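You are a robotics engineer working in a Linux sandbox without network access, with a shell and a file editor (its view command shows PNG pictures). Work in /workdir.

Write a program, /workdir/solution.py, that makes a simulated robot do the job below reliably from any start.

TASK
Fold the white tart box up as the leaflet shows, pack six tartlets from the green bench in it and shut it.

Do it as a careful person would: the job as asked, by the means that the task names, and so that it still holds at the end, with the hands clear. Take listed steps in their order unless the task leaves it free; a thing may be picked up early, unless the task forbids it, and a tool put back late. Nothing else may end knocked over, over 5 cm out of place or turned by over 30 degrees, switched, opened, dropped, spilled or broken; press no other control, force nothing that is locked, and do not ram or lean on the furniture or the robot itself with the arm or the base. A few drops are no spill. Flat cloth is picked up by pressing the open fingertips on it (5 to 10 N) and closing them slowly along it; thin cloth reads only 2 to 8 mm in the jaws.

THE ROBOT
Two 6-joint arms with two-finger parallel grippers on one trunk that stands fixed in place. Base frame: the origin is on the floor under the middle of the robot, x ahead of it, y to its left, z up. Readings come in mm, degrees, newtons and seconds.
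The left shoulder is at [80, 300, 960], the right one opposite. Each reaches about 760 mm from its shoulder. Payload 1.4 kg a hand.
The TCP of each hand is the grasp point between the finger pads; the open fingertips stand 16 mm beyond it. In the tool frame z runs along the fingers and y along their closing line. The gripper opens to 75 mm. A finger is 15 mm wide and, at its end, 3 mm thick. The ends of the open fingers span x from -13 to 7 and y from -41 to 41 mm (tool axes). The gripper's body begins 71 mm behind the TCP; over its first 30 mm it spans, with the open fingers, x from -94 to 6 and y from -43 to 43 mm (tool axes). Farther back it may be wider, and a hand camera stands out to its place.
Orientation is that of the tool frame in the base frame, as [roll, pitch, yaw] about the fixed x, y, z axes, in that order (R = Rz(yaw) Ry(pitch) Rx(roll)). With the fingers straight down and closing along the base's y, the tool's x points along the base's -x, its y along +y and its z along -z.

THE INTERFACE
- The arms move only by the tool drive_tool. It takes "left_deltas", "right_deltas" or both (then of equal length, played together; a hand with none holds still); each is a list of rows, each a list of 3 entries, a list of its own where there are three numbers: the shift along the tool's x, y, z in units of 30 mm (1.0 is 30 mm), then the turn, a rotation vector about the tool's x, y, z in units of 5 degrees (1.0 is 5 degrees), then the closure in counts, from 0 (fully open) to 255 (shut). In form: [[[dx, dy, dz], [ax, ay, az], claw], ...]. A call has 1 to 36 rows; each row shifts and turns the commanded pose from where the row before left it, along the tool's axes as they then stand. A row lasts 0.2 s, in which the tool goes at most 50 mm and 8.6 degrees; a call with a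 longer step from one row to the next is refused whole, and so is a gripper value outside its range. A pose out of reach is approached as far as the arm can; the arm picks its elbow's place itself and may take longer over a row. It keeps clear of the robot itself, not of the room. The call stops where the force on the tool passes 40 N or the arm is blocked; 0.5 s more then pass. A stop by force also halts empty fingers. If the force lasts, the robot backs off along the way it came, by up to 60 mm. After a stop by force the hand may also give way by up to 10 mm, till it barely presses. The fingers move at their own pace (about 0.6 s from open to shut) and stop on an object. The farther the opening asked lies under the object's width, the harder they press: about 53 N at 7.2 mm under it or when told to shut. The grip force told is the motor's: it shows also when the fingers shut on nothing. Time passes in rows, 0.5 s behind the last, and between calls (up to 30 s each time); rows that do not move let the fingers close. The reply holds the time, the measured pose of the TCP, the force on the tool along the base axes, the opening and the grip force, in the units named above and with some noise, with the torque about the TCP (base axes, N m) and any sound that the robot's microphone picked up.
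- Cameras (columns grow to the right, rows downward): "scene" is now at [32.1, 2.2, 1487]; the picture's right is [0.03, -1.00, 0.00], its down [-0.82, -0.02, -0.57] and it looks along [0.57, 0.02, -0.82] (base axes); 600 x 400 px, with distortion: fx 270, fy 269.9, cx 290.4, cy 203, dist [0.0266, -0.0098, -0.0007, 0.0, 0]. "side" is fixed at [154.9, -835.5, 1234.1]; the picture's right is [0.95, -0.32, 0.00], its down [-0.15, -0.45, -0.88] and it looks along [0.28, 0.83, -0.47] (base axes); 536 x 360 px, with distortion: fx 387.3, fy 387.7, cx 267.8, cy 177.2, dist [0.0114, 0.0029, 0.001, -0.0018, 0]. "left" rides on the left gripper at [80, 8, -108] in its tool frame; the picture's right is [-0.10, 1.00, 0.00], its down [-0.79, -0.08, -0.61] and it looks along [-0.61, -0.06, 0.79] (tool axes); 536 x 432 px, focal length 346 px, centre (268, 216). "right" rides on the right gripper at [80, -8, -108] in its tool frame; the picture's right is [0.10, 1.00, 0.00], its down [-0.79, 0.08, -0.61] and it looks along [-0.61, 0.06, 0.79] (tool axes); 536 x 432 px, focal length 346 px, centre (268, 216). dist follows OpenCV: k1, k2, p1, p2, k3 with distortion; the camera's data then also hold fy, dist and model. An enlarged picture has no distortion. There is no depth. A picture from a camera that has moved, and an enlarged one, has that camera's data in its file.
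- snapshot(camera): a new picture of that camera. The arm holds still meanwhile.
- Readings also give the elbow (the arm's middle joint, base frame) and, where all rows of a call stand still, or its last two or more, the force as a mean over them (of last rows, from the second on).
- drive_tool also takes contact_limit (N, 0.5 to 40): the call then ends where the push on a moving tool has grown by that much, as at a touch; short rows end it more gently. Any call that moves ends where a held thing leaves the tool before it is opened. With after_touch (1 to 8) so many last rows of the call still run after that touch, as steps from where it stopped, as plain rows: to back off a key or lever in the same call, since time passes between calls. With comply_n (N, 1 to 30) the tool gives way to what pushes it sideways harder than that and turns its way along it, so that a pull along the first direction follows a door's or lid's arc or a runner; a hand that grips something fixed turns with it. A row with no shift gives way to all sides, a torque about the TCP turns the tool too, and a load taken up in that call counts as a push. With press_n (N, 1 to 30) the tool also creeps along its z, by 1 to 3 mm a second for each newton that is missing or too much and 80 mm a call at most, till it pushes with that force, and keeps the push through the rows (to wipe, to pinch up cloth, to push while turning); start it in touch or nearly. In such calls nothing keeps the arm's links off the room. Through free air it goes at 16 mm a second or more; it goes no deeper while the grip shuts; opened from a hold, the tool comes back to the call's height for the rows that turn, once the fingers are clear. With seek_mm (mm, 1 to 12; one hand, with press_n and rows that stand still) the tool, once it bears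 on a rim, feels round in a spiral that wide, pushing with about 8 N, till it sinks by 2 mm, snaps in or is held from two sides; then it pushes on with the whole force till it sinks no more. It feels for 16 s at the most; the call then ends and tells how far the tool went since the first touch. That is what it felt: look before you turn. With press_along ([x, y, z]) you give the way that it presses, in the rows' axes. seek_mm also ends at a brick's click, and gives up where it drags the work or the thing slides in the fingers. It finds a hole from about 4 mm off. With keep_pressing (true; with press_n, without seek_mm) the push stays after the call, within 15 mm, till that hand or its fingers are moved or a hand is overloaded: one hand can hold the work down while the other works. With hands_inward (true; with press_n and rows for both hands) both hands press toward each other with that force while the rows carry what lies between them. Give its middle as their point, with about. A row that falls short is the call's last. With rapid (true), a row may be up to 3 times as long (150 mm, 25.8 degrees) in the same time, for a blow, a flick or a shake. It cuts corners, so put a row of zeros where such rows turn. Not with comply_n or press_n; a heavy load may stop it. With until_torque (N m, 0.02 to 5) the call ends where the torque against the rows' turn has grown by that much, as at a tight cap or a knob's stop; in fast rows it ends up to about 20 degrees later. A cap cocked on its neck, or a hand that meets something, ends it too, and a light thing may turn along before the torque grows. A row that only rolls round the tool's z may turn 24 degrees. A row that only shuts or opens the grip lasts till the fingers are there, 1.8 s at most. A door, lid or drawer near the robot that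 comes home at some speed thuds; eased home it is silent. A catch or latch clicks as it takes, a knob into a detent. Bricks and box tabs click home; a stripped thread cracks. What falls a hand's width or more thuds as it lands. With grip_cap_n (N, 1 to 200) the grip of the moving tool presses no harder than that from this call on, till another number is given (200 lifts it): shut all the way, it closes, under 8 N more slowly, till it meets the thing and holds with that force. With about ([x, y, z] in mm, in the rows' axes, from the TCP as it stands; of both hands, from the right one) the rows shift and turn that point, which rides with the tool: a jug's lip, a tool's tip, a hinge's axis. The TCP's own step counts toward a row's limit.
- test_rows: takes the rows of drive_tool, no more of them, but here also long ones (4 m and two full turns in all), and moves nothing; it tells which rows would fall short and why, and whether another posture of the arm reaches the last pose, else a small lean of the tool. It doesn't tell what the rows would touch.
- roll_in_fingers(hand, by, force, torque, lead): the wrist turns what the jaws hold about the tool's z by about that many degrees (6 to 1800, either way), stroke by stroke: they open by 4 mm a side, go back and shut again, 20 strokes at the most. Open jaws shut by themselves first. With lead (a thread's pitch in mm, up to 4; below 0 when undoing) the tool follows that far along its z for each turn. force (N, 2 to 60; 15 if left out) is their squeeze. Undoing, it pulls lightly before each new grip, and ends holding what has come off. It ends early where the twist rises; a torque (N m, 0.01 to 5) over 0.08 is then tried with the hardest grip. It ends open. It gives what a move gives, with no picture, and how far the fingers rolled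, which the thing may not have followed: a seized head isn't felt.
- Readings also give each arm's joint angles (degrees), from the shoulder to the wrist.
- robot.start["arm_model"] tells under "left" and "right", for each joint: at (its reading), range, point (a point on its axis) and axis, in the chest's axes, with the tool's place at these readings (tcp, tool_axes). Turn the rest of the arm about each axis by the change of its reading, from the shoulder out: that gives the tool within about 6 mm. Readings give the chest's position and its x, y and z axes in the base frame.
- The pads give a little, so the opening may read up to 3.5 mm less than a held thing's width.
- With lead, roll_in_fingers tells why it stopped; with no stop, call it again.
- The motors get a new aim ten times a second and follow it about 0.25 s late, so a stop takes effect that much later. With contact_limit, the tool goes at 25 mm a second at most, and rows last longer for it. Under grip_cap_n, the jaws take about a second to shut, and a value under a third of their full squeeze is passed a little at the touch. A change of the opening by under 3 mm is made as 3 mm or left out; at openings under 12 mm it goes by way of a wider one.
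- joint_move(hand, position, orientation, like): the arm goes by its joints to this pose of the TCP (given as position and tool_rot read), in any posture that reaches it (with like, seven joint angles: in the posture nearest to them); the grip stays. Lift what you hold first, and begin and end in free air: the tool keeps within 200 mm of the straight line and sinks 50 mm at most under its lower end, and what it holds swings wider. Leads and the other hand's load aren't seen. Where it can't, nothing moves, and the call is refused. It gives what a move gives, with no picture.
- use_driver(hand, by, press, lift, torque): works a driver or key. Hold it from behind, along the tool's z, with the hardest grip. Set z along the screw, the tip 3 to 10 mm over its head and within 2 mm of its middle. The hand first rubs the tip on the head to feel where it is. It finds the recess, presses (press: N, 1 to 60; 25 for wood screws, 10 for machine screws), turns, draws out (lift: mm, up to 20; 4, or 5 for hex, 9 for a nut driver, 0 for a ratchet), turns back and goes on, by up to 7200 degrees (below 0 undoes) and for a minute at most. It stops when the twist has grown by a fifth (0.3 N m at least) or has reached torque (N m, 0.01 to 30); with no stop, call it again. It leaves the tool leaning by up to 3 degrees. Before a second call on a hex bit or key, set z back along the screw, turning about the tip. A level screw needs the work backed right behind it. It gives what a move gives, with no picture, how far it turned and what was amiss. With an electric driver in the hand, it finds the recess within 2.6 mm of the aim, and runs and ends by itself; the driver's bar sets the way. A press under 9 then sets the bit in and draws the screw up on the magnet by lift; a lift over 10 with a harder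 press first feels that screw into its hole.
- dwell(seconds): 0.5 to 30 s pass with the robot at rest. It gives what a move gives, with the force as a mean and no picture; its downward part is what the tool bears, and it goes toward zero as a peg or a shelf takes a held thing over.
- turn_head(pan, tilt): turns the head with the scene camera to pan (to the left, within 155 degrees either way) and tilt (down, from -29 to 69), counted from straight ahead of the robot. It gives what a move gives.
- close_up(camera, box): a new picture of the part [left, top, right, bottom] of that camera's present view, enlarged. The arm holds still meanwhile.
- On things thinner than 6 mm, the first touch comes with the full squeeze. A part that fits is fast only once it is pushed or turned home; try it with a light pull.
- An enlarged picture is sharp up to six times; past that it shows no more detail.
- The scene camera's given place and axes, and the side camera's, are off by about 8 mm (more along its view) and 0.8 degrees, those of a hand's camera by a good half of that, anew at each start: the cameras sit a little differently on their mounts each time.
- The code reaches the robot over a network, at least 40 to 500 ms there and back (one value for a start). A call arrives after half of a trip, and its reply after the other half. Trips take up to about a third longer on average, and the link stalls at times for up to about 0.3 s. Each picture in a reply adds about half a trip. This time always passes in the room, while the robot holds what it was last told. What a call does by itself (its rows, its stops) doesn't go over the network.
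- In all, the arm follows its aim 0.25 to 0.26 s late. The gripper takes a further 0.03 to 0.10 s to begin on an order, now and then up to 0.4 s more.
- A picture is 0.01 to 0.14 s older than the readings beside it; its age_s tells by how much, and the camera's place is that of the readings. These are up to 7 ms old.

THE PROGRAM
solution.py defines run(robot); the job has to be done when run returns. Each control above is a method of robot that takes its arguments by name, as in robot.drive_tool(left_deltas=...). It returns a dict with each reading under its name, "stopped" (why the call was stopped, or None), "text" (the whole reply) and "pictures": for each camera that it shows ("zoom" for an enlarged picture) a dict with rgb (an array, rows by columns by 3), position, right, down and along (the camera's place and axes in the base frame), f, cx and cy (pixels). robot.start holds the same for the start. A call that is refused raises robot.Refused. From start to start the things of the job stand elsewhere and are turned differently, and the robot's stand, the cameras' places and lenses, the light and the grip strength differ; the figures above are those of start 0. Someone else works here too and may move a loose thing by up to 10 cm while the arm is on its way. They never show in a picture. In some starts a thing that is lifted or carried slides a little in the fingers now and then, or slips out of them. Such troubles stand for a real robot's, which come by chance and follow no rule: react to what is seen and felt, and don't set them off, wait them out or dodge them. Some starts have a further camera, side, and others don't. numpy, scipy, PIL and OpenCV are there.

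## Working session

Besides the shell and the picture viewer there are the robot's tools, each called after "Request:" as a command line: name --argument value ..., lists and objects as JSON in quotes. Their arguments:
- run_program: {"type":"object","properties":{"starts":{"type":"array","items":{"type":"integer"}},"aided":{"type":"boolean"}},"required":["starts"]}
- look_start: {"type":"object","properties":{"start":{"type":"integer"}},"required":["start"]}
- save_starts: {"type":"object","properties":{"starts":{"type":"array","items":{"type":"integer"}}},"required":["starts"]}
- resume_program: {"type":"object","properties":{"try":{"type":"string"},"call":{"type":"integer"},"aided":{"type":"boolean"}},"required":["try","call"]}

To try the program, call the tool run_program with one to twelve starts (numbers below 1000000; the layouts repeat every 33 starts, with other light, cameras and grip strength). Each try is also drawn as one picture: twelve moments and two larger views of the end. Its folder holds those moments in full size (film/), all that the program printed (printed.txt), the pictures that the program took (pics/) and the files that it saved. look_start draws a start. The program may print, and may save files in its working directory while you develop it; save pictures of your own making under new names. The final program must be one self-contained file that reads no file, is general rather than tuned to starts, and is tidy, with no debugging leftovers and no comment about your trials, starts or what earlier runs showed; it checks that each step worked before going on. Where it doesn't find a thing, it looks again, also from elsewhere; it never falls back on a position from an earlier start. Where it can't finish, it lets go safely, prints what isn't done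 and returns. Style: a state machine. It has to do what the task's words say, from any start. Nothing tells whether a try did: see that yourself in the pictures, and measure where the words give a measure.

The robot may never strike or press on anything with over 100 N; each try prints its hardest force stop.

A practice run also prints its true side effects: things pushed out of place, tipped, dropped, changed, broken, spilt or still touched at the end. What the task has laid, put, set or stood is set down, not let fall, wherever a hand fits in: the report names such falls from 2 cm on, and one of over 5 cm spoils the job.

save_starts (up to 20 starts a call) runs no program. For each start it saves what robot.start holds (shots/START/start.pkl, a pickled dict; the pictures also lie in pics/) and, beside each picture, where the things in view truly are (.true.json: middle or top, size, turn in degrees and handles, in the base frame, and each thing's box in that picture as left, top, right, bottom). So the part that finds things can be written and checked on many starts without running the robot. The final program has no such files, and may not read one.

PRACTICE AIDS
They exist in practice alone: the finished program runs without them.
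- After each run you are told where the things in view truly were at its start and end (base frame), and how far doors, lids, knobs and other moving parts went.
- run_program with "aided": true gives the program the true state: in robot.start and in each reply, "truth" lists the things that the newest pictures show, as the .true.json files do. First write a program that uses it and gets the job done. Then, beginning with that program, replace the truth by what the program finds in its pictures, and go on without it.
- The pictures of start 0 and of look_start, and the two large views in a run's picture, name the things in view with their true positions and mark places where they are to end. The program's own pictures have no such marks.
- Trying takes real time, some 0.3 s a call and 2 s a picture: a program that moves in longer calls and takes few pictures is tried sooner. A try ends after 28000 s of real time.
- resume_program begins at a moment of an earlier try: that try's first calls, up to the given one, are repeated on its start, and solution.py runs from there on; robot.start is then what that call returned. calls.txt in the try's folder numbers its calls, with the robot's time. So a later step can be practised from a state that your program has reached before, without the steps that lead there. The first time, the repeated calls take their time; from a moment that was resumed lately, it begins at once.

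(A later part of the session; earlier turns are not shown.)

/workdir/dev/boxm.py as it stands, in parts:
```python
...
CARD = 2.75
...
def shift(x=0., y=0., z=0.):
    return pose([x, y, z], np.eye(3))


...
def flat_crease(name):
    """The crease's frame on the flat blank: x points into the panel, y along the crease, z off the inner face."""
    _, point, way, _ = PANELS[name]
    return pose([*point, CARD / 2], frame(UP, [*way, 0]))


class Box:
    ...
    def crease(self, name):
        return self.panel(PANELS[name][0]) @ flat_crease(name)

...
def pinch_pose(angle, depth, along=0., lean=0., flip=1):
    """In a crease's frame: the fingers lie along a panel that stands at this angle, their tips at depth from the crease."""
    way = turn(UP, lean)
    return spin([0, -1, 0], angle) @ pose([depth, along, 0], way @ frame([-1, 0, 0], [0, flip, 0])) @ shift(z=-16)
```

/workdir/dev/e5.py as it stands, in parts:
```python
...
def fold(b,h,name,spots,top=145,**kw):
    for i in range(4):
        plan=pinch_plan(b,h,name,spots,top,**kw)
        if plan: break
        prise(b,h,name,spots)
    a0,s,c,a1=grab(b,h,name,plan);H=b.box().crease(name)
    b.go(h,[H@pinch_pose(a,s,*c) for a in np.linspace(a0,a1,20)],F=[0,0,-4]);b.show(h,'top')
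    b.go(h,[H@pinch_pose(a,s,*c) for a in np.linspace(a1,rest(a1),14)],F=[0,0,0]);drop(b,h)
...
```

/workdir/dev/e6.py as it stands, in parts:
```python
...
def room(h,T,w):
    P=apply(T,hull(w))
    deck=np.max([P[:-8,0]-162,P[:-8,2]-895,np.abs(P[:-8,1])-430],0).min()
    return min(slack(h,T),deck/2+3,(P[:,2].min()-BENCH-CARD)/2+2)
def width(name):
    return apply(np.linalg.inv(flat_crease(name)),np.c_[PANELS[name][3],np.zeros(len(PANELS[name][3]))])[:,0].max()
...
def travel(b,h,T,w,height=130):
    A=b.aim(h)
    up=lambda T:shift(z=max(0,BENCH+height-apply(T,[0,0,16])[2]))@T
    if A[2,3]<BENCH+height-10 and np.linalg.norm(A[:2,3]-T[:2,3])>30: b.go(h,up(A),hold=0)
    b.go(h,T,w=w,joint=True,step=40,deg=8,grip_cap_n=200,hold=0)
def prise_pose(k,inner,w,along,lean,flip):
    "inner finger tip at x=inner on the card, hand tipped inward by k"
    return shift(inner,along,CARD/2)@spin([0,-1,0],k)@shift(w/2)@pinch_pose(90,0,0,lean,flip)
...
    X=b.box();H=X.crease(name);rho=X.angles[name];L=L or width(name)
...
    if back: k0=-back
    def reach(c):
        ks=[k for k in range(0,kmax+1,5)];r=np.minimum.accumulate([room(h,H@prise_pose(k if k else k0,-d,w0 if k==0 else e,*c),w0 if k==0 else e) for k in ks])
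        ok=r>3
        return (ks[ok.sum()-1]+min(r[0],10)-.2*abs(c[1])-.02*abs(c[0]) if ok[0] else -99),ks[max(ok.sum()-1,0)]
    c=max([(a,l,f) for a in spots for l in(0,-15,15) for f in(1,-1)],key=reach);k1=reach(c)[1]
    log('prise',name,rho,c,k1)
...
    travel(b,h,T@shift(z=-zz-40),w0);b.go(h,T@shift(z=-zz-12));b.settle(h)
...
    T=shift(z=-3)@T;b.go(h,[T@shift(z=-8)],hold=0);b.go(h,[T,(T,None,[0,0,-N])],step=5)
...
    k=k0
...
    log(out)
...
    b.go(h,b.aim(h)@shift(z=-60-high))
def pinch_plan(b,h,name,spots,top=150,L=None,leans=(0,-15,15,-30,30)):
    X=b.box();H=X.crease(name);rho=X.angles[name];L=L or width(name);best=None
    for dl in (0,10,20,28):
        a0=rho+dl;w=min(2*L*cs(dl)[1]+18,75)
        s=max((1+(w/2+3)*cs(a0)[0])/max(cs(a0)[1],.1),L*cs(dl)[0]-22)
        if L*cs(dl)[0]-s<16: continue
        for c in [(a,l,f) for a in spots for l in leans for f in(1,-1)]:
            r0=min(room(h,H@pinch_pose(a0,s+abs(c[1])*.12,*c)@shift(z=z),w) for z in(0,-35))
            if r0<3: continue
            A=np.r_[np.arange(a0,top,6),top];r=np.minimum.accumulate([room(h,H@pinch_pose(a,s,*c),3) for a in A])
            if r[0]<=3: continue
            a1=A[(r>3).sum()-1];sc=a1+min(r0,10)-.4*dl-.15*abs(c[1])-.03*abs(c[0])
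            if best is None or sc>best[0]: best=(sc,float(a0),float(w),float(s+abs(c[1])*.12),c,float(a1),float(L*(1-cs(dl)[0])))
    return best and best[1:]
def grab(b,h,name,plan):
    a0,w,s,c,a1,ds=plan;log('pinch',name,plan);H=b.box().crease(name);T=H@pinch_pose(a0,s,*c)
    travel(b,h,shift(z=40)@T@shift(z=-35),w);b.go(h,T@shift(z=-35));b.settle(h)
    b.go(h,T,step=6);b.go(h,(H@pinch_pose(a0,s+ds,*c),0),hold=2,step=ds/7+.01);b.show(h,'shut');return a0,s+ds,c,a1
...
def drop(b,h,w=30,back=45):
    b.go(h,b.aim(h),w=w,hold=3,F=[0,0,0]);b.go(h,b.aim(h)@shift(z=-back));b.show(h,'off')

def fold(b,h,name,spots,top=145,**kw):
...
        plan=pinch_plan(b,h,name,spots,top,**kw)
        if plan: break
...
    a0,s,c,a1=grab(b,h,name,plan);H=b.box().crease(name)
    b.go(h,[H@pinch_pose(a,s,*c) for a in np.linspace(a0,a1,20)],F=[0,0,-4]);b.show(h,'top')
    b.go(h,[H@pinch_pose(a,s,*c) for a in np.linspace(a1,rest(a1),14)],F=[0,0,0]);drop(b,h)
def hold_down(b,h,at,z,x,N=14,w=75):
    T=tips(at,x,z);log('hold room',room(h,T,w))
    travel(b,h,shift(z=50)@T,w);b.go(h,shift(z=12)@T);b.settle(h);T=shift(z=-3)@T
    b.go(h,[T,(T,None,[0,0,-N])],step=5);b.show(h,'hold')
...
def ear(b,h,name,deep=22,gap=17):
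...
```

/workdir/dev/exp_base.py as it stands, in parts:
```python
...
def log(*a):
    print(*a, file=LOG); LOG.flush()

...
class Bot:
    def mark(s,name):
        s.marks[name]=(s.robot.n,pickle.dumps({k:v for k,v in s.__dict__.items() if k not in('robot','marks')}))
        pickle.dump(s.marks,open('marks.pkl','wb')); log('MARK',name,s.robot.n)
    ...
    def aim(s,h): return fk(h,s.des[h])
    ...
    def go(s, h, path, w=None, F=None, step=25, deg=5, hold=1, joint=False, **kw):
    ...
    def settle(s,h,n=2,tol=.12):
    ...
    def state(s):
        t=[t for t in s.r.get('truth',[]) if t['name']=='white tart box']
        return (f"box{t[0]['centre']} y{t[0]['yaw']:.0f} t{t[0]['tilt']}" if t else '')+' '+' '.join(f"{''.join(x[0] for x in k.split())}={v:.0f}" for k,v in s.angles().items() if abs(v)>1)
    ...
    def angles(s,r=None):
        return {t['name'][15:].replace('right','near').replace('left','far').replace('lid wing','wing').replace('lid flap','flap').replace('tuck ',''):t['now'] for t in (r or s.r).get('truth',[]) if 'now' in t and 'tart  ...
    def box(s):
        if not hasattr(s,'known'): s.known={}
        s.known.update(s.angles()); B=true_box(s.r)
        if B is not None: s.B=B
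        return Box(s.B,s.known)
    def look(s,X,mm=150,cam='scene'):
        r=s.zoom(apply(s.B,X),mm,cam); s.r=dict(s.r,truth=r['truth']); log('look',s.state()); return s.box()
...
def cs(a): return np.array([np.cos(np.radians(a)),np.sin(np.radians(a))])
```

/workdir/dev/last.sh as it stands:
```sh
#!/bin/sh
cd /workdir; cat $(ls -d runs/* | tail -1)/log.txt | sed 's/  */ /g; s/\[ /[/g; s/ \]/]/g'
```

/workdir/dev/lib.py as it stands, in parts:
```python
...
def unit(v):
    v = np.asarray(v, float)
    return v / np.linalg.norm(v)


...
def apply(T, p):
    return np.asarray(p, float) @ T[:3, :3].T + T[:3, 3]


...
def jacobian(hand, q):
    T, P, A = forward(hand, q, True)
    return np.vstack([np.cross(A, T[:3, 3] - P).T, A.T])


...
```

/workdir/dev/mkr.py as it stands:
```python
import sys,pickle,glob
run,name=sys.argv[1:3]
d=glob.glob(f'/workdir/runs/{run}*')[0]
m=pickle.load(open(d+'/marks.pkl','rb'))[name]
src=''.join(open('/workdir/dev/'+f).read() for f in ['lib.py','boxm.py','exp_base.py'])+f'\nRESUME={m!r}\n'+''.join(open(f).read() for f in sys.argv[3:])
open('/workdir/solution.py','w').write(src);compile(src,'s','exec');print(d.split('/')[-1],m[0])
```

```bash
cd /workdir; python3 - <<'E'
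s=open('/workdir/dev/e6.py').read()
a=s.index('def prise(b'); b_=s.index('def pinch_plan')
new='''def prise(b,h,name,spots,kmax=55,caps=(13,15,18,22),N=18,d=4,L=None,log_all=False,back=0,high=0):
    X=b.box();H=X.crease(name);rho=X.angles[name];L=L or width(name)
    e=L*cs(rho+back)[0]+CARD/2*cs(rho+back)[1];w0=min(e+d+11,75);k0=-np.degrees(CARD/w0)-.7
    if back: k0=-back
    def reach(c):
        ks=[k for k in range(0,kmax+1,5)];r=np.minimum.accumulate([room(h,H@prise_pose(k if k else k0,-d,w0 if k==0 else e,*c),w0 if k==0 else e) for k in ks])
        ok=r>3
        return (ks[ok.sum()-1]+min(r[0],10)-.2*abs(c[1])-.02*abs(c[0]) if ok[0] else -99),ks[max(ok.sum()-1,0)]
    c=max([(a,l,f) for a in spots for l in(0,-15,15) for f in(1,-1)],key=reach);k1=reach(c)[1]
    log('prise',name,rho,c,k1)
    T=H@prise_pose(k0,-d,w0,*c);zz=L*cs(rho)[1]+high
    travel(b,h,T@shift(z=-zz-40),w0);b.go(h,T@shift(z=-zz-12));b.settle(h)
    if rho>15: N=12
    T=shift(z=-3)@T;b.go(h,[T@shift(z=-8)],hold=0);b.go(h,[T,(T,None,[0,0,-N])],step=5)
    b.go(h,T,w=0,hold=6,grip_cap_n=caps[0])
    w=b.r[h+'_grip_width'];i0=-d+(w0-w)/2;out=f'w{w:.1f}'
    def at(k): return shift(z=-3)@H@prise_pose(k,i0,w,*c)
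    F=lambda k:[0,0,-np.interp(k,[22,40],[N,8])]
    k=k0
    for kk,cap in zip((6,14,22,38,k1),caps+caps[-1:]):
        kk=min(kk,k1)
        if kk<=k: break
        b.go(h,[(at(j),None,F(j)) for j in np.linspace(k,kk,int((kk-k)/2.5)+2)[1:]],hold=0,grip_cap_n=cap);k=kk
        out+=f" |k{k} th{b.box().angles[name]:.0f} w{b.r[h+'_grip_width']:.1f} g{b.r[h+'_gripper_force']:.0f}"
        if b.r[h+'_grip_width']<w*.5: break
    else: b.go(h,[at(j) for j in range(k1,int(k1*.55),-4)],hold=0)
    log(out)
    b.go(h,b.aim(h),F=[0,0,0],hold=0);b.go(h,b.aim(h),w=min(w0+8,75),hold=2,grip_cap_n=200)
    b.go(h,b.aim(h)@shift(z=-60-high))
'''
s=s[:a]+new+s[b_:]
s=s.replace('''    for i in range(4):
        plan=pinch_plan(b,h,name,spots,top,**kw)
        if plan: break
        prise(b,h,name,spots)
''','''    for i in range(5):
        plan=pinch_plan(b,h,name,spots,top,**kw)
        if plan: break
        prise(b,h,name,spots);b.look(apply(flat_crease(name),[25,0,0]),70)
    else: raise SystemExit
''')
open('/workdir/dev/e6.py','w').write(s)
E
cat > dev/x.py <<'E'
def run(robot):
    b=Bot(robot); h='right'; name='far side'
    b.look([-130,0,0],80)
    fold(b,h,name,(-40,0,40),140);b.look([-130,0,0],80);b.mark('far')
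    X=b.box();z=unit([.45,-.55,-.7])
    hold_down(b,'left',apply(X.place,[0,-168,CARD]),z,[.6,-.8,0],N=8,w=0);b.mark('held')
    b.look([-100,-100,20],60);ear(b,h,'far front ear');b.look([-100,-100,20],90)
    b.look([100,-100,20],60);ear(b,h,'near front ear');b.look([100,-100,20],90);b.mark('ears')
E
python3 dev/mkr.py 016 near dev/e6.py dev/x.py
```

```text
016_start0 32
```

Request:
resume_program --try "016_start0" --call 32 --aided true

```text
start 0: the program ran to its end; ended at 136 s after 29 calls; force stops 0; side effects: none; picture: runs/021_start0/film.png
truly, at the start (base frame, mm): white tart box middle [441.0, -94.0, 751.0], turned 165.0 degrees; tartlet middle [388.0, 171.0, 760.0], turned -89.0 degrees; white tart box inside top [441.0, -96.0, 753.0], turned 165.0 degrees; tartlet middle [389.0, 295.0, 760.0], turned -41.0 degrees; tartlet middle [580.0, 150.0, 760.0], turned 87.0 degrees; tartlet middle [463.0, 152.0, 760.0], turned -25.0 degrees; tartlet middle [619.0, 256.0, 760.0], turned 123.0 degrees; tartlet middle [482.0, 294.0, 760.0], turned 22.0 degrees; white tart box right side middle [317.0, -60.0, 751.0], turned to 0.0 degrees (shut 90.0, open 0.0); white tart box right back ear middle [290.0, -160.0, 751.0], turned to 0.0 degrees (shut 90.0, open 0.0); white tart box right front ear middle [345.0, 41.0, 751.0], turned to -0.0 degrees (shut 90.0, open 0.0); white tart box back wall middle [414.0, -194.0, 751.0], turned to -0.0 degrees (shut 90.0, open 0.0); white tart box right lid wing middle [273.0, -261.0, 751.0], turned to 0.0 degrees (shut 90.0, open 0.0); white tart box front wall middle [468.0, 6.0, 751.0], turned to -0.0 degrees (shut 90.0, open 0.0); white tart box wall top middle [476.0, 33.0, 751.0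], turned to -0.0 degrees (shut 90.0, open 0.0); white tart box inner wall middle [483.0, 59.0, 751.0], turned to -0.0 degrees (shut 90.0, open 0.0)
truly, at the end (base frame, mm): white tart box middle [360.0, -186.0, 751.0], turned -180.0 degrees; tartlet middle [388.0, 171.0, 760.0], turned -89.0 degrees; white tart box inside top [360.0, -187.0, 753.0], turned -180.0 degrees; tartlet middle [389.0, 295.0, 760.0], turned -41.0 degrees; tartlet middle [580.0, 150.0, 760.0], turned 87.0 degrees; tartlet middle [463.0, 152.0, 760.0], turned -25.0 degrees; tartlet middle [619.0, 256.0, 760.0], turned 123.0 degrees; tartlet middle [482.0, 294.0, 760.0], turned 22.0 degrees; white tart box left side middle [488.0, -185.0, 754.0], turned to 6.0 degrees (shut 90.0, open 0.0); white tart box left back ear middle [488.0, -289.0, 754.0], turned to 0.4 degrees (shut 90.0, open 0.0); white tart box left front ear middle [488.0, -80.0, 754.0], turned to 0.3 degrees (shut 90.0, open 0.0); white tart box front wall middle [359.0, -82.0, 752.0], turned to 0.1 degrees (shut 90.0, open 0.0); white tart box back wall middle [360.0, -290.0, 751.0], turned to -0.0 degrees (shut 90.0, open 0.0); white tart box wall top middle [359.0, -54.0, 752.0], turned to -0.0 degrees (shut 90.0, open 0.0); white tart box inner wall middle [359.0, -27.0, 752.0], turned to -0.0 degrees (shut 90.0, open 0.0); white tart box left lid wing middle [479.0, -391.0, 752.0], turned to 0.2 degrees (shut 90.0, open 0.0)
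truly, parts that move: white tart box right side turns from 90 (shut) to 0 (open) degrees: 0 at the start, 0 to 85.4 on the way, 85 at the end; white tart box right back ear turns from 90 (shut) to 0 (open) degrees: 0 at the start, -11.2 to 0 on the way, -11.2 at the end; white tart box right front ear turns from 90 (shut) to 0 (open) degrees: -0 at the start, -11 to -0 on the way, -11 at the end; white tart box back wall turns from 90 (shut) to 0 (open) degrees: -0 at the start, -0.2 to -0 on the way, -0 at the end; white tart box right lid wing turns from 90 (shut) to 0 (open) degrees: 0 at the start, 0 to 0.2 on the way, 0.2 at the end; white tart box front wall turns from 90 (shut) to 0 (open) degrees: -0 at the start, -0 to 0.2 on the way, 0.1 at the end; white tart box wall top turns from 90 (shut) to 0 (open) degrees: -0 at the start, -0 to -0 on the way, -0 at the end; white tart box inner wall turns from 90 (shut) to 0 (open) degrees: -0 at the start, -0 to -0 on the way, -0 at the end
```

```bash
cd /workdir; dev/last.sh
```

```text
look box[361.0, -186.0, 752.0] y-179 t0 ns=85 nbe=-11 nfe=-11
prise far side 0.0 (0, 0, 1) 55
w51.1 |k6 th9 w49.2 g7 |k14 th16 w45.9 g14 |k22 th24 w45.9 g16 |k38 th5 w4.8 g0
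look box[359.0, -186.0, 752.0] y-179 t0 fs=5 ns=85
prise far side 5.3 (0, 0, 1) 55
STOPPED stopped in row 4 (right hand): the held thing left the tool; the commanded pose is now the measured one
stop r tips [-125.5 -0.6 11.5] [-113.1 -0.5 4.8] err [0. 0. 0.] F [1.3 0.4 0.3] w 14.1 gap 0 box[360.0, -186.0, 751.0] y-180 t0 fs=6
```

```bash
cd /workdir; python3 - <<'E'
s=open('/workdir/dev/e6.py').read()
a=s.index('def prise(b'); b_=s.index('def pinch_plan')
new='''def prise(b,h,name,spots,kmax=55,N=15,N2=11,d=16,rate=.3,L=None,high=0,parts=4):
    X=b.box();H=X.crease(name);rho=X.angles[name];L=L or width(name)
    e=L*cs(rho)[0]+CARD/2*cs(rho)[1];w0=min(e+d+7,75);k0=-np.degrees(CARD/w0)-.9
    def reach(c):
        ks=[k for k in range(0,kmax+1,5)];r=np.minimum.accumulate([room(h,H@prise_pose(k if k else k0,-d,w0 if k==0 else e,*c),w0 if k==0 else e) for k in ks])
        ok=r>3
        return (ks[ok.sum()-1]+min(r[0],10)-.2*abs(c[1])-.02*abs(c[0]) if ok[0] else -99),ks[max(ok.sum()-1,0)]
    c=max([(a,l,f) for a in spots for l in(0,-15,15) for f in(1,-1)],key=reach);k1=reach(c)[1]
    log('prise',name,rho,c,k1,N,N2,d,rate)
    T=H@prise_pose(k0,-d,w0,*c);zz=L*cs(rho)[1]+high
    travel(b,h,T@shift(z=-zz-40),w0);b.go(h,T@shift(z=-zz-12));b.settle(h)
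    T=shift(z=-3)@T;b.go(h,[T@shift(z=-8)],hold=0);b.go(h,[T,(T,None,[0,0,-N])],step=5)
    w=e+d-3;b.go(h,(T,w),hold=1)
    out=f"w{b.r[h+'_grip_width']:.1f} g{b.r[h+'_gripper_force']:.0f} Fz{b.r[h+'_ft_force'][2]:.0f}"
    i0=-d+(w0-w)/2
    def at(k):
        dw=rate*(k-k0);return shift(z=-3)@H@prise_pose(k,i0+dw*.7,w-dw,*c),w-dw,[0,0,-np.interp(k,[0,8],[N,N2])]
    strict=getattr(b,'strict',True);b.strict=False
    for part in np.array_split(np.r_[np.arange(k0+4,k1,4),k1],parts):
        b.go(h,[at(j) for j in part],hold=0);g=b.r[h+'_gripper_force']
        out+=f" |k{part[-1]:.0f} th{b.box().angles[name]:.0f} w{b.r[h+'_grip_width']:.1f} g{g:.0f} Fz{b.r[h+'_ft_force'][2]:.0f}"
        if b.r['stopped']: break
    else: b.go(h,[at(j)[0] for j in range(k1,int(k1*.55),-4)],hold=0)
    log(out);b.strict=strict
    b.go(h,b.aim(h),F=[0,0,0],hold=0);b.go(h,b.aim(h),w=min(w0+8,75),hold=2)
    b.go(h,b.aim(h)@shift(z=-60-high))
'''
s=s[:a]+new+s[b_:]
open('/workdir/dev/e6.py','w').write(s)
E
cat > dev/x.py <<'E'
def run(robot):
    b=Bot(robot); h='right'
    for name,sp,kw in (('far side',(0,),{}),('flap',(0,),dict(N=18,N2=15)),('inner wall',(0,),dict(L=46.1,N=12,N2=9)),('far wing',(0,),dict(N=18,N2=18,rate=.2))):
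        for i in range(2):
            b.look(apply(flat_crease(name),[25,0,0]),50)
            if b.box().angles[name]>20: break
            prise(b,h,name,sp,**kw)
    b.look(apply(flat_crease(name),[25,0,0]),50)
E
python3 dev/mkr.py 016 near dev/e6.py dev/x.py
```

```text
016_start0 32
```

Request:
resume_program --try "016_start0" --call 32 --aided true

```text
start 0: the program ran to its end; ended at 290 s after 137 calls; force stops 0; side effects: none; picture: runs/022_start0/film.png
truly, at the start (base frame, mm): white tart box middle [441.0, -94.0, 751.0], turned 165.0 degrees; tartlet middle [388.0, 171.0, 760.0], turned -89.0 degrees; white tart box inside top [441.0, -96.0, 753.0], turned 165.0 degrees; tartlet middle [389.0, 295.0, 760.0], turned -41.0 degrees; tartlet middle [580.0, 150.0, 760.0], turned 87.0 degrees; tartlet middle [463.0, 152.0, 760.0], turned -25.0 degrees; tartlet middle [619.0, 256.0, 760.0], turned 123.0 degrees; tartlet middle [482.0, 294.0, 760.0], turned 22.0 degrees; white tart box right side middle [317.0, -60.0, 751.0], turned to 0.0 degrees (shut 90.0, open 0.0); white tart box right back ear middle [290.0, -160.0, 751.0], turned to 0.0 degrees (shut 90.0, open 0.0); white tart box right front ear middle [345.0, 41.0, 751.0], turned to -0.0 degrees (shut 90.0, open 0.0); white tart box back wall middle [414.0, -194.0, 751.0], turned to -0.0 degrees (shut 90.0, open 0.0); white tart box right lid wing middle [273.0, -261.0, 751.0], turned to 0.0 degrees (shut 90.0, open 0.0); white tart box front wall middle [468.0, 6.0, 751.0], turned to -0.0 degrees (shut 90.0, open 0.0); white tart box wall top middle [476.0, 33.0, 751.0], turned to -0.0 degrees (shut 90.0, open 0.0); white tart box inner wall middle [483.0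, 59.0, 751.0], turned to -0.0 degrees (shut 90.0, open 0.0)
truly, at the end (base frame, mm): white tart box middle [373.0, -179.0, 752.0], turned -178.0 degrees; tartlet middle [388.0, 171.0, 760.0], turned -89.0 degrees; white tart box inside top [373.0, -181.0, 753.0], turned -178.0 degrees; tartlet middle [389.0, 295.0, 760.0], turned -41.0 degrees; tartlet middle [580.0, 150.0, 760.0], turned 87.0 degrees; tartlet middle [463.0, 152.0, 760.0], turned -25.0 degrees; tartlet middle [619.0, 256.0, 760.0], turned 123.0 degrees; tartlet middle [482.0, 294.0, 760.0], turned 22.0 degrees; white tart box left lid wing middle [497.0, -381.0, 753.0], turned to 4.1 degrees (shut 90.0, open 0.0); white tart box lid middle [378.0, -381.0, 751.0], turned to 0.0 degrees (shut 90.0, open 0.0); white tart box left back ear middle [504.0, -279.0, 752.0], turned to 0.4 degrees (shut 90.0, open 0.0); white tart box back wall middle [376.0, -283.0, 752.0], turned to -0.0 degrees (shut 90.0, open 0.0); white tart box lid flap middle [381.0, -475.0, 753.0], turned to 4.6 degrees (shut 90.0, open 0.0); white tart box right lid wing middle [260.0, -388.0, 752.0], turned to 0.2 degrees (shut 90.0, open 0.0); white tart box right back ear middle [264.0, -285.0, 775.0], turned to -11.1 degrees (shut 90.0, open 0.0); white tart box left side middle [501.0, -176.0, 752.0], turned to 0.2 degrees (shut 90.0, open 0.0)
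truly, parts that move: white tart box right side turns from 90 (shut) to 0 (open) degrees: 0 at the start, 0 to 85.4 on the way, 84.9 at the end; white tart box right back ear turns from 90 (shut) to 0 (open) degrees: 0 at the start, -11.2 to 0 on the way, -11.1 at the end; white tart box right front ear turns from 90 (shut) to 0 (open) degrees: -0 at the start, -11 to -0 on the way, -11 at the end; white tart box back wall turns from 90 (shut) to 0 (open) degrees: -0 at the start, -0.2 to 0.2 on the way, -0 at the end; white tart box right lid wing turns from 90 (shut) to 0 (open) degrees: 0 at the start, 0 to 0.2 on the way, 0.2 at the end; white tart box front wall turns from 90 (shut) to 0 (open) degrees: -0 at the start, -0 to 0.2 on the way, -0 at the end; white tart box wall top turns from 90 (shut) to 0 (open) degrees: -0 at the start, -0 to 0.3 on the way, 0.3 at the end; white tart box inner wall turns from 90 (shut) to 0 (open) degrees: -0 at the start, -0 to 0.1 on the way, 0.1 at the end
```

```bash
cd /workdir; dev/last.sh
```

```text
look box[361.0, -186.0, 752.0] y-179 t0 ns=85 nbe=-11 nfe=-11
prise far side 0.0 (0, 0, 1) 55 15 11 16 0.3
w61.4 g3 Fz19 |k13 th0 w56.6 g0 Fz8 |k29 th0 w52.9 g0 Fz7 |k45 th0 w47.4 g0 Fz25 |k55 th0 w43.3 g0 Fz22
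look box[366.0, -185.0, 752.0] y-178 t0 ns=85
prise far side 0.2 (0, 0, 1) 55 15 11 16 0.3
w61.8 g1 Fz20 |k13 th0 w56.6 g0 Fz9 |k29 th0 w52.9 g0 Fz9 |k45 th0 w47.4 g0 Fz25 |k55 th0 w43.3 g0 Fz21
look box[369.0, -184.0, 752.0] y-178 t0 ns=85
prise flap 0.0 (0, 0, -1) 55 18 15 16 0.3
w54.8 g15 Fz24 |k13 th18 w49.6 g12 Fz12 |k29 th4 w41.1 g0 Fz15 |k45 th4 w36.6 g0 Fz21 |k55 th4 w32.6 g0 Fz22
look box[370.0, -182.0, 752.0] y-178 t0 f=4 nbe=-11
prise flap 3.5 (0, 0, -1) 55 18 15 16 0.3
w54.4 g10 Fz24 |k13 th20 w48.8 g7 Fz13 |k29 th5 w44.0 g0 Fz15 |k45 th5 w38.9 g0 Fz21 |k55 th5 w33.7 g0 Fz23
look box[370.0, -180.0, 752.0] y-178 t0 f=5 nbe=-11
prise inner wall -0.0 (0, 0, 1) 55 12 9 16 0.3
w59.9 g7 Fz17 |k13 th0 w53.3 g0 Fz7 |k29 th0 w49.6 g0 Fz9 |k45 th0 w45.9 g0 Fz16 |k55 th0 w42.2 g0 Fz17
look box[371.0, -178.0, 752.0] y-178 t0 nfe=-11 ns=85
prise inner wall 0.0 (0, 0, 1) 55 12 9 16 0.3
w60.7 g10 Fz17 |k13 th0 w53.3 g0 Fz8 |k29 th0 w49.6 g0 Fz8 |k45 th0 w45.9 g0 Fz16 |k55 th0 w42.2 g0 Fz16
look box[372.0, -179.0, 752.0] y-178 t0 nfe=-11 ns=85
prise far wing 0.2 (0, 0, 1) 55 18 18 16 0.2
w53.6 g5 Fz23 |k13 th1 w50.0 g0 Fz17 |k29 th1 w46.2 g0 Fz17 |k45 th1 w41.8 g0 Fz26 |k55 th1 w41.4 g0 Fz27
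look box[373.0, -179.0, 752.0] y-178 t0 f=5 nbe=-11
prise far wing 0.7 (0, 0, 1) 55 18 18 16 0.2
w53.6 g6 Fz23 |k13 th21 w51.4 g11 Fz14 |k29 th4 w46.6 g0 Fz14 |k45 th4 w42.2 g0 Fz26 |k55 th4 w42.2 g0 Fz28
look box[373.0, -179.0, 752.0] y-178 t0 fw=4 f=5 nbe=-11
```

```bash
cd /workdir; cat > dev/x.py <<'E'
def run(robot):
    b=Bot(robot); h='right'; name='near side'; b.strict=False
    X=b.look([100,0,20],80);c=(20,0,1)
    if room(h,X.crease(name)@pinch_pose(118,26,*c),3)<room(h,X.crease(name)@pinch_pose(118,26,20,0,-1),3): c=(20,0,-1)
    grab(b,h,name,(85,25,26,c,120,0))
    B=shift(45,0,8)@X.place;H=Box(B).crease(name)
    b.go(h,H@pinch_pose(85,26,*c));b.go(h,[H@pinch_pose(a,26,*c) for a in range(85,119,3)])
    for z in (0,25,50,75,100,125,150,175,150,125,100,75,50,25,0):
        T=shift(z=z)@H@pinch_pose(118,26,*c);b.go(h,T,hold=3,step=8)
        q=b.q(h);J=jacobian(h,q);F=np.array(b.r[h+'_ft_force']);M=np.array(b.r[h+'_moment'])
        tau=J[:3].T@F/1000+J[3:].T@M
        log(z,'tau',np.round(tau,2).tolist(),'F',F,b.state())
    b.go(h,[H@pinch_pose(a,26,*c) for a in range(118,84,-3)]);drop(b,h)
E
python3 dev/mkr.py 016 near dev/e6.py dev/x.py
```

```text
016_start0 32
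```

Request:
resume_program --try "016_start0" --call 32 --aided true

```text
start 0: the program ran to its end; ended at 123 s after 27 calls; force stops 1, the hardest at 45 N; side effects: none; picture: runs/023_start0/film.png
truly, at the start (base frame, mm): white tart box middle [441.0, -94.0, 751.0], turned 165.0 degrees; tartlet middle [388.0, 171.0, 760.0], turned -89.0 degrees; white tart box inside top [441.0, -96.0, 753.0], turned 165.0 degrees; tartlet middle [389.0, 295.0, 760.0], turned -41.0 degrees; tartlet middle [580.0, 150.0, 760.0], turned 87.0 degrees; tartlet middle [463.0, 152.0, 760.0], turned -25.0 degrees; tartlet middle [619.0, 256.0, 760.0], turned 123.0 degrees; tartlet middle [482.0, 294.0, 760.0], turned 22.0 degrees; white tart box right side middle [317.0, -60.0, 751.0], turned to 0.0 degrees (shut 90.0, open 0.0); white tart box right back ear middle [290.0, -160.0, 751.0], turned to 0.0 degrees (shut 90.0, open 0.0); white tart box right front ear middle [345.0, 41.0, 751.0], turned to -0.0 degrees (shut 90.0, open 0.0); white tart box back wall middle [414.0, -194.0, 751.0], turned to -0.0 degrees (shut 90.0, open 0.0); white tart box right lid wing middle [273.0, -261.0, 751.0], turned to 0.0 degrees (shut 90.0, open 0.0); white tart box front wall middle [468.0, 6.0, 751.0], turned to -0.0 degrees (shut 90.0, open 0.0); white tart box wall top middle [476.0, 33.0, 751.0], turned to -0.0 degrees (shut 90.0, open 0.0); white tart box inner wall middle [483.0, 59.0, 751.0], turned to -0.0 degrees (shut 90.0, open 0.0)
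truly, at the end (base frame, mm): white tart box middle [413.0, -186.0, 752.0], turned -179.0 degrees; tartlet middle [388.0, 171.0, 760.0], turned -89.0 degrees; white tart box inside top [413.0, -188.0, 753.0], turned -179.0 degrees; tartlet middle [389.0, 295.0, 760.0], turned -41.0 degrees; tartlet middle [580.0, 150.0, 760.0], turned 87.0 degrees; tartlet middle [463.0, 152.0, 760.0], turned -25.0 degrees; tartlet middle [619.0, 256.0, 760.0], turned 123.0 degrees; tartlet middle [482.0, 294.0, 760.0], turned 22.0 degrees; white tart box right side middle [307.0, -188.0, 776.0], turned to 85.4 degrees (shut 90.0, open 0.0); white tart box right back ear middle [303.0, -291.0, 775.0], turned to -11.2 degrees (shut 90.0, open 0.0); white tart box right front ear middle [300.0, -83.0, 775.0], turned to -11.0 degrees (shut 90.0, open 0.0); white tart box back wall middle [415.0, -290.0, 752.0], turned to 0.0 degrees (shut 90.0, open 0.0); white tart box front wall middle [412.0, -82.0, 752.0], turned to 0.2 degrees (shut 90.0, open 0.0); white tart box wall top middle [411.0, -55.0, 752.0], turned to -0.0 degrees (shut 90.0, open 0.0); white tart box right lid wing middle [298.0, -393.0, 752.0], turned to 0.2 degrees (shut 90.0, open 0.0); white tart box inner wall middle [411.0, -27.0, 752.0], turned to -0.0 degrees (shut 90.0, open 0.0)
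truly, parts that move: white tart box right side turns from 90 (shut) to 0 (open) degrees: 0 at the start, 0 to 118.8 on the way, 85.4 at the end; white tart box right back ear turns from 90 (shut) to 0 (open) degrees: 0 at the start, -11.2 to 0 on the way, -11.2 at the end; white tart box right front ear turns from 90 (shut) to 0 (open) degrees: -0 at the start, -11 to -0 on the way, -11 at the end; white tart box back wall turns from 90 (shut) to 0 (open) degrees: -0 at the start, -1 to 0.2 on the way, 0 at the end; white tart box right lid wing turns from 90 (shut) to 0 (open) degrees: 0 at the start, 0 to 0.2 on the way, 0.2 at the end; white tart box front wall turns from 90 (shut) to 0 (open) degrees: -0 at the start, -0 to 0.2 on the way, 0.2 at the end; white tart box wall top turns from 90 (shut) to 0 (open) degrees: -0 at the start, -0 to -0 on the way, -0 at the end; white tart box inner wall turns from 90 (shut) to 0 (open) degrees: -0 at the start, -0 to -0 on the way, -0 at the end
```

```bash
cd /workdir; dev/last.sh
```

```text
look box[361.0, -186.0, 752.0] y-179 t0 ns=85 nbe=-11 nfe=-11
pinch near side (85, 25, 26, (20, 0, 1), 120, 0)
shut r tips [105.3 21.1 24.1] [103.1 21.1 24.3] err [1.3 0.9 -3.1] F [0.3 -3.2 4.] w 2.2 gap 6 box[358.0, -186.0, 752.0] y-179 t0 ns=86 nbe=-11 nfe=-11
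0 tau [0.27, 0.99, 2.81, 1.71, -0.1, 0.44] F [-8.4 -1.8 0.8] box[413.0, -187.0, 755.0] y-179 t1 ns=115 nbe=-11 nfe=-11
25 tau [-0.18, 0.85, 0.22, -0.62, 0.17, -0.02] F [0.2 -0.5 -3.9] box[413.0, -186.0, 770.0] y-179 t7 ns=110 nbe=-11 nfe=-11
50 tau [0.2, 0.9, 0.24, -0.72, -0.08, -0.01] F [-0.3 0.8 -4.3] box[410.0, -186.0, 785.0] y-179 t13 ns=104 nbe=-11 nfe=-11
75 tau [-0.02, 1.02, 0.46, -0.62, 0.03, -0.07] F [-0.3 -0.2 -4.5] box[407.0, -186.0, 801.0] y-179 t19 ns=98 nbe=-11 nfe=-11
100 tau [0.23, 1.07, 0.15, -0.97, -0.09, -0.12] F [0.7 1.1 -5.] box[403.0, -186.0, 816.0] y-179 t25 ns=92 nbe=-11 nfe=-11
MARGIN [22.2 30.7 89.1 86.2 80. -69.]
MARGIN [22.2 30.3 88.2 87.5 80. -69.]
MARGIN [22.2 30. 87.3 88.8 80. -69.]
MARGIN [22.2 29.7 86.3 90.1 80.1 -69.1]
SOUND right hand out of reach, approached as far as the arm can: row 2 (row 2: joint 4 at its end (1 is at the shoulder); short by 4.0 mm and 0.0 degrees)
125 tau [-0.22, 1.07, 0.5, -0.63, 0.19, -0.06] F [0.1 -0.8 -4.6] box[401.0, -186.0, 821.0] y-179 t27 ns=90 nbe=-11 nfe=-11
MARGIN [22.2 29.4 85.3 91.4 80.1 -69.1]
MARGIN [22.2 29.1 84.2 92.7 80.1 -69.1]
MARGIN [22.2 28.9 83.1 94. 80.1 -69.1]
MARGIN [22.2 28.7 82. 95.4 80.1 -69.1]
SOUND right hand out of reach, approached as far as the arm can: row 1 (row 1: joint 4 at its end (1 is at the shoulder); short by 5.0 mm and 0.0 degrees)
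150 tau [0.02, 0.96, 0.33, -0.7, -0.01, -0.08] F [0.2 0.2 -4.3] box[400.0, -186.0, 822.0] y-179 t27 ns=89 nbe=-11 nfe=-11
MARGIN [22.1 28.6 80.8 96.7 80.1 -69.1]
MARGIN [22.1 28.4 79.6 98.1 80.1 -69.1]
MARGIN [22.1 28.3 78.3 99.4 80.1 -69.1]
MARGIN [22.1 28.3 77. 100.8 80.1 -69.1]
SOUND right hand out of reach, approached as far as the arm can: row 1 (row 1: joint 4 at its end (1 is at the shoulder); short by 5.0 mm and 0.0 degrees)
175 tau [-0.15, 0.73, -0.33, -1.13, 0.19, -0.19] F [2.5 0.2 -3.9] box[400.0, -186.0, 824.0] y-178 t28 ns=88 nbe=-11 nfe=-11
MARGIN [22.1 28.3 78.3 99.4 80.1 -69.1]
MARGIN [22.1 28.4 79.6 98.1 80.1 -69.1]
MARGIN [22.1 28.6 80.8 96.7 80.1 -69.1]
MARGIN [22.2 28.7 82. 95.4 80.1 -69.1]
150 tau [-0.08, -0.73, -0.43, 0.33, 0.21, 0.09] F [0.7 -0.1 3.] box[407.0, -186.0, 807.0] y-179 t21 ns=96 nbe=-11 nfe=-11
MARGIN [22.2 28.9 83.1 94. 80.1 -69.1]
MARGIN [22.2 29.1 84.2 92.7 80.1 -69.1]
MARGIN [22.2 29.4 85.3 91.4 80.1 -69.1]
MARGIN [22.2 29.7 86.3 90.1 80.1 -69.1]
125 tau [-0.18, -0.68, 0.21, 0.89, 0.3, 0.14] F [-1.1 -1.3 3.7] box[409.0, -186.0, 792.0] y-179 t15 ns=102 nbe=-11 nfe=-11
MARGIN [22.2 30. 87.3 88.8 80. -69.]
MARGIN [22.2 30.3 88.2 87.5 80. -69.]
MARGIN [22.2 30.7 89.1 86.2 80. -69.]
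100 tau [-0.08, -0.81, -0.21, 0.56, 0.23, 0.07] F [0.1 -0.5 3.6] box[411.0, -186.0, 777.0] y-179 t10 ns=108 nbe=-11 nfe=-11
75 tau [0.0, -0.57, -0.25, 0.31, 0.23, 0.08] F [0.5 0. 2.4] box[414.0, -186.0, 762.0] y-179 t4 ns=113 nbe=-11 nfe=-11
50 tau [0.03, -2.6, -1.82, 0.41, 0.43, 0.02] F [3.6 0.9 8.3] box[414.0, -186.0, 752.0] y-179 t0 ns=117 nbe=-11 nfe=-11
25 tau [-0.12, -5.57, -1.98, 2.25, -0.02, 0.24] F [0.8 -0.1 20.6] box[413.0, -186.0, 751.0] y-179 t0 ns=117 nbe=-11 nfe=-11
0 tau [-0.45, -8.39, -3.5, 2.86, 0.12, 0.19] F [3.6 -0.4 29.5] box[413.0, -186.0, 751.0] y-179 t0 ns=119 nbe=-11 nfe=-11
STOPPED stopped in row 12 (right hand): the force on the tool passed its limit at 45 N (the readings are from after the stop); the commanded pose is now the measured one
off r tips [116.4 18.2 70.2] [86.4 18.4 70.9] err [-3.1 -0.6 1.6] F [-0.4 0.4 -3.] w 30.0 gap 13 box[413.0, -186.0, 752.0] y-179 t0 ns=85 nbe=-11 nfe=-11
```

```bash
cd /workdir; python3 - <<'E'
s=open('/workdir/dev/e6.py').read()
a=s.index("    w=e+d-3;b.go(h,(T,w),hold=1)"); b_=s.index("    b.go(h,b.aim(h),F=[0,0,0],hold=0);b.go(h,b.aim(h),w=min(w0+8,75)")
new='''    b.go(h,T,w=0,hold=5,grip_cap_n=cap);w=b.r[h+'_grip_width']
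    out=f"w{w:.1f} g{b.r[h+'_gripper_force']:.0f} Fz{b.r[h+'_ft_force'][2]:.0f}"
    i0=-d+(w0-w)/2
    def at(k):
        dw=rate*(k-k0);return shift(z=-3)@H@prise_pose(k,i0+dw*.7,w-dw,*c),(w-2.5-dw if rate else 0),[0,0,-np.interp(k,[20,45],[N,N2])]
    strict=getattr(b,'strict',True);b.strict=False
    if rate: b.w[h]=w-2.5
    b.go(h,[at(j) for j in np.r_[np.arange(k0+dk,k1,dk),k1]],hold=0,deg=9,grip_cap_n=200 if rate else cap)
    out+=f" |th{b.box().angles[name]:.0f} w{b.r[h+'_grip_width']:.1f} g{b.r[h+'_gripper_force']:.0f} Fz{b.r[h+'_ft_force'][2]:.0f}"
    if not b.r['stopped']: b.go(h,[at(j)[0] for j in range(k1,int(k1*.55),-4)],hold=0)
    log(out);b.strict=strict
'''
s=s[:a]+new+s[b_:]
s=s.replace("L=None,high=0,parts=4","L=None,high=0,cap=13,dk=4").replace("w0=min(e+d+7,75)","w0=min(e+d+10,75)").replace("w=min(w0+8,75),hold=2)","w=min(w0+8,75),hold=2,grip_cap_n=200)")
open('/workdir/dev/e6.py','w').write(s)
E
cat > dev/x.py <<'E'
def run(robot):
    b=Bot(robot); h='right'
    for name,sp,kw in (('far side',(0,),dict(N=19,N2=14,d=14,rate=.22)),('flap',(0,),dict(N=22,N2=18,rate=0,d=6,cap=15)),('inner wall',(0,),dict(L=46.1,N=22,N2=18,d=16,rate=.22,dk=8)),('far wing',(0,),dict(N=19,N2=14,rate=0,d=6,cap=15,dk=8))):
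        for i in range(2):
            b.look(apply(flat_crease(name),[25,0,0]),50)
            if b.box().angles[name]>20: break
            prise(b,h,name,sp,**kw)
        else: b.look(apply(flat_crease(name),[25,0,0]),50)
E
python3 dev/mkr.py 016 near dev/e6.py dev/x.py
```

```text
016_start0 32
```

Request:
resume_program --try "016_start0" --call 32 --aided true

```text
start 0: the program ran to its end; ended at 167 s after 41 calls; force stops 0; side effects: none; picture: runs/024_start0/film.png
truly, at the start (base frame, mm): white tart box middle [441.0, -94.0, 751.0], turned 165.0 degrees; tartlet middle [388.0, 171.0, 760.0], turned -89.0 degrees; white tart box inside top [441.0, -96.0, 753.0], turned 165.0 degrees; tartlet middle [389.0, 295.0, 760.0], turned -41.0 degrees; tartlet middle [580.0, 150.0, 760.0], turned 87.0 degrees; tartlet middle [463.0, 152.0, 760.0], turned -25.0 degrees; tartlet middle [619.0, 256.0, 760.0], turned 123.0 degrees; tartlet middle [482.0, 294.0, 760.0], turned 22.0 degrees; white tart box right side middle [317.0, -60.0, 751.0], turned to 0.0 degrees (shut 90.0, open 0.0); white tart box right back ear middle [290.0, -160.0, 751.0], turned to 0.0 degrees (shut 90.0, open 0.0); white tart box right front ear middle [345.0, 41.0, 751.0], turned to -0.0 degrees (shut 90.0, open 0.0); white tart box back wall middle [414.0, -194.0, 751.0], turned to -0.0 degrees (shut 90.0, open 0.0); white tart box right lid wing middle [273.0, -261.0, 751.0], turned to 0.0 degrees (shut 90.0, open 0.0); white tart box front wall middle [468.0, 6.0, 751.0], turned to -0.0 degrees (shut 90.0, open 0.0); white tart box wall top middle [476.0, 33.0, 751.0], turned to -0.0 degrees (shut 90.0, open 0.0); white tart box inner wall middle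 [483.0, 59.0, 751.0], turned to -0.0 degrees (shut 90.0, open 0.0)
truly, at the end (base frame, mm): white tart box middle [364.0, -185.0, 752.0], turned -179.0 degrees; tartlet middle [388.0, 171.0, 760.0], turned -89.0 degrees; white tart box inside top [364.0, -187.0, 753.0], turned -179.0 degrees; tartlet middle [389.0, 295.0, 760.0], turned -41.0 degrees; tartlet middle [580.0, 150.0, 760.0], turned 87.0 degrees; tartlet middle [463.0, 152.0, 760.0], turned -25.0 degrees; tartlet middle [619.0, 256.0, 760.0], turned 123.0 degrees; tartlet middle [482.0, 294.0, 760.0], turned 22.0 degrees; white tart box lid flap middle [369.0, -479.0, 761.0], turned to 27.3 degrees (shut 90.0, open 0.0); white tart box lid middle [367.0, -388.0, 752.0], turned to 0.0 degrees (shut 90.0, open 0.0); white tart box right lid wing middle [249.0, -393.0, 752.0], turned to 0.2 degrees (shut 90.0, open 0.0); white tart box left lid wing middle [486.0, -389.0, 752.0], turned to 0.2 degrees (shut 90.0, open 0.0); white tart box back wall middle [366.0, -289.0, 752.0], turned to -0.0 degrees (shut 90.0, open 0.0); forked post middle [370.0, -680.0, 793.0], turned -90.0 degrees; apple ring middle [473.0, -656.0, 760.0], turned -90.0 degrees; white tart box right back ear middle [254.0, -290.0, 775.0], turned to -11.2 degrees (shut 90.0, open 0.0)
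truly, parts that move: white tart box right side turns from 90 (shut) to 0 (open) degrees: 0 at the start, 0 to 85.4 on the way, 84.9 at the end; white tart box right back ear turns from 90 (shut) to 0 (open) degrees: 0 at the start, -11.2 to 0 on the way, -11.2 at the end; white tart box right front ear turns from 90 (shut) to 0 (open) degrees: -0 at the start, -11 to -0 on the way, -11 at the end; white tart box back wall turns from 90 (shut) to 0 (open) degrees: -0 at the start, -0.2 to -0 on the way, -0 at the end; white tart box right lid wing turns from 90 (shut) to 0 (open) degrees: 0 at the start, 0 to 0.2 on the way, 0.2 at the end; white tart box front wall turns from 90 (shut) to 0 (open) degrees: -0 at the start, -0 to 0.2 on the way, 0.1 at the end; white tart box wall top turns from 90 (shut) to 0 (open) degrees: -0 at the start, -0 to -0 on the way, -0 at the end; white tart box inner wall turns from 90 (shut) to 0 (open) degrees: -0 at the start, -0 to -0 on the way, -0 at the end
```

```bash
cd /workdir; dev/last.sh
```

```text
look box[361.0, -186.0, 752.0] y-179 t0 ns=85 nbe=-11 nfe=-11
prise far side 0.0 (0, 0, 1) 55 19 14 14 0.22
w59.6 g13 Fz23 |th0 w43.7 g0 Fz24
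look box[362.0, -186.0, 752.0] y-179 t0 ns=85
prise far side 0.0 (0, 0, 1) 55 19 14 14 0.22
w57.7 g11 Fz23 |th1 w41.8 g0 Fz23
look box[362.0, -186.0, 752.0] y-179 t0 fs=1 ns=85
look box[362.0, -186.0, 752.0] y-179 t0 fs=1 ns=85
prise flap 0.0 (0, 0, -1) 55 22 18 6 0
w45.1 g14 Fz28 |th58 w37.4 g12 Fz22
STOPPED stopped in row 6 (right hand): the held thing left the tool; the commanded pose is now the measured one
stop r tips [0.5 294.2 13.] [0.6 308.4 21.6] err [0. 0. 0.] F [0.1 0.2 0.8] w 16.6 gap 0 box[364.0, -185.0, 752.0] y-179 t0 f=27 nbe=-11
```

```bash
cd /workdir; python3 - <<'E'
s=open('/workdir/dev/e6.py').read()
s=s.replace("""    if not b.r['stopped']: b.go(h,[at(j)[0] for j in range(k1,int(k1*.55),-4)],hold=0)
    log(out);b.strict=strict
    b.go(h,b.aim(h),F=[0,0,0],hold=0);b.go(h,b.aim(h),w=min(w0+8,75),hold=2,grip_cap_n=200)
""","""    log(out)
    b.go(h,b.aim(h),w=min(w0+8,75),hold=2,grip_cap_n=200);b.go(h,b.aim(h),F=[0,0,0],hold=0);b.strict=strict
""")
open('/workdir/dev/e6.py','w').write(s)
E
cat > dev/x.py <<'E'
def run(robot):
    b=Bot(robot); h='right'
    for name,sp,kw in (('far side',(0,),dict()),('inner wall',(0,),dict(L=46.1)),('far wing',(0,),dict()),('flap',(0,),dict(dk=8))):
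        for i in range(3):
            b.look(apply(flat_crease(name),[25,0,0]),50)
            if b.box().angles[name]>35: break
            prise(b,h,name,sp,N=22,N2=18,rate=0,d=6,cap=15,**kw)
        else: b.look(apply(flat_crease(name),[25,0,0]),50)
E
python3 dev/mkr.py 016 near dev/e6.py dev/x.py
```

```text
016_start0 32
```

Request:
resume_program --try "016_start0" --call 32 --aided true

```text
start 0: the program ran to its end; ended at 144 s after 33 calls; force stops 1, the hardest at 40 N; side effects: none; picture: runs/025_start0/film.png
truly, at the start (base frame, mm): white tart box middle [441.0, -94.0, 751.0], turned 165.0 degrees; tartlet middle [388.0, 171.0, 760.0], turned -89.0 degrees; white tart box inside top [441.0, -96.0, 753.0], turned 165.0 degrees; tartlet middle [389.0, 295.0, 760.0], turned -41.0 degrees; tartlet middle [580.0, 150.0, 760.0], turned 87.0 degrees; tartlet middle [463.0, 152.0, 760.0], turned -25.0 degrees; tartlet middle [619.0, 256.0, 760.0], turned 123.0 degrees; tartlet middle [482.0, 294.0, 760.0], turned 22.0 degrees; white tart box right side middle [317.0, -60.0, 751.0], turned to 0.0 degrees (shut 90.0, open 0.0); white tart box right back ear middle [290.0, -160.0, 751.0], turned to 0.0 degrees (shut 90.0, open 0.0); white tart box right front ear middle [345.0, 41.0, 751.0], turned to -0.0 degrees (shut 90.0, open 0.0); white tart box back wall middle [414.0, -194.0, 751.0], turned to -0.0 degrees (shut 90.0, open 0.0); white tart box right lid wing middle [273.0, -261.0, 751.0], turned to 0.0 degrees (shut 90.0, open 0.0); white tart box front wall middle [468.0, 6.0, 751.0], turned to -0.0 degrees (shut 90.0, open 0.0); white tart box wall top middle [476.0, 33.0, 751.0], turned to -0.0 degrees (shut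 90.0, open 0.0); white tart box inner wall middle [483.0, 59.0, 751.0], turned to -0.0 degrees (shut 90.0, open 0.0)
truly, at the end (base frame, mm): white tart box middle [342.0, -187.0, 752.0], turned -178.0 degrees; tartlet middle [388.0, 171.0, 760.0], turned -89.0 degrees; white tart box inside top [342.0, -189.0, 753.0], turned -178.0 degrees; tartlet middle [389.0, 295.0, 760.0], turned -41.0 degrees; tartlet middle [580.0, 150.0, 760.0], turned 87.0 degrees; tartlet middle [463.0, 152.0, 760.0], turned -25.0 degrees; tartlet middle [619.0, 256.0, 760.0], turned 123.0 degrees; tartlet middle [482.0, 294.0, 760.0], turned 22.0 degrees; white tart box left side middle [467.0, -182.0, 763.0], turned to 28.9 degrees (shut 90.0, open 0.0); white tart box left back ear middle [471.0, -286.0, 764.0], turned to 0.4 degrees (shut 90.0, open 0.0); white tart box left front ear middle [463.0, -78.0, 763.0], turned to 0.3 degrees (shut 90.0, open 0.0); white tart box front wall middle [338.0, -83.0, 752.0], turned to 0.0 degrees (shut 90.0, open 0.0); white tart box back wall middle [345.0, -291.0, 752.0], turned to -0.0 degrees (shut 90.0, open 0.0); white tart box wall top middle [337.0, -56.0, 752.0], turned to -0.0 degrees (shut 90.0, open 0.0); white tart box inner wall middle [336.0, -28.0, 752.0], turned to -0.0 degrees (shut 90.0, open 0.0); white tart box left lid wing middle [467.0, -388.0, 752.0], turned to 0.2 degrees (shut 90.0, open 0.0)
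truly, parts that move: white tart box right side turns from 90 (shut) to 0 (open) degrees: 0 at the start, 0 to 85.4 on the way, 84.9 at the end; white tart box right back ear turns from 90 (shut) to 0 (open) degrees: 0 at the start, -11.2 to 0 on the way, -11.2 at the end; white tart box right front ear turns from 90 (shut) to 0 (open) degrees: -0 at the start, -11 to -0 on the way, -11 at the end; white tart box back wall turns from 90 (shut) to 0 (open) degrees: -0 at the start, -0.2 to -0 on the way, -0 at the end; white tart box right lid wing turns from 90 (shut) to 0 (open) degrees: 0 at the start, 0 to 0.2 on the way, 0.2 at the end; white tart box front wall turns from 90 (shut) to 0 (open) degrees: -0 at the start, -0 to 0.3 on the way, 0 at the end; white tart box wall top turns from 90 (shut) to 0 (open) degrees: -0 at the start, -0 to -0 on the way, -0 at the end; white tart box inner wall turns from 90 (shut) to 0 (open) degrees: -0 at the start, -0 to -0 on the way, -0 at the end
```

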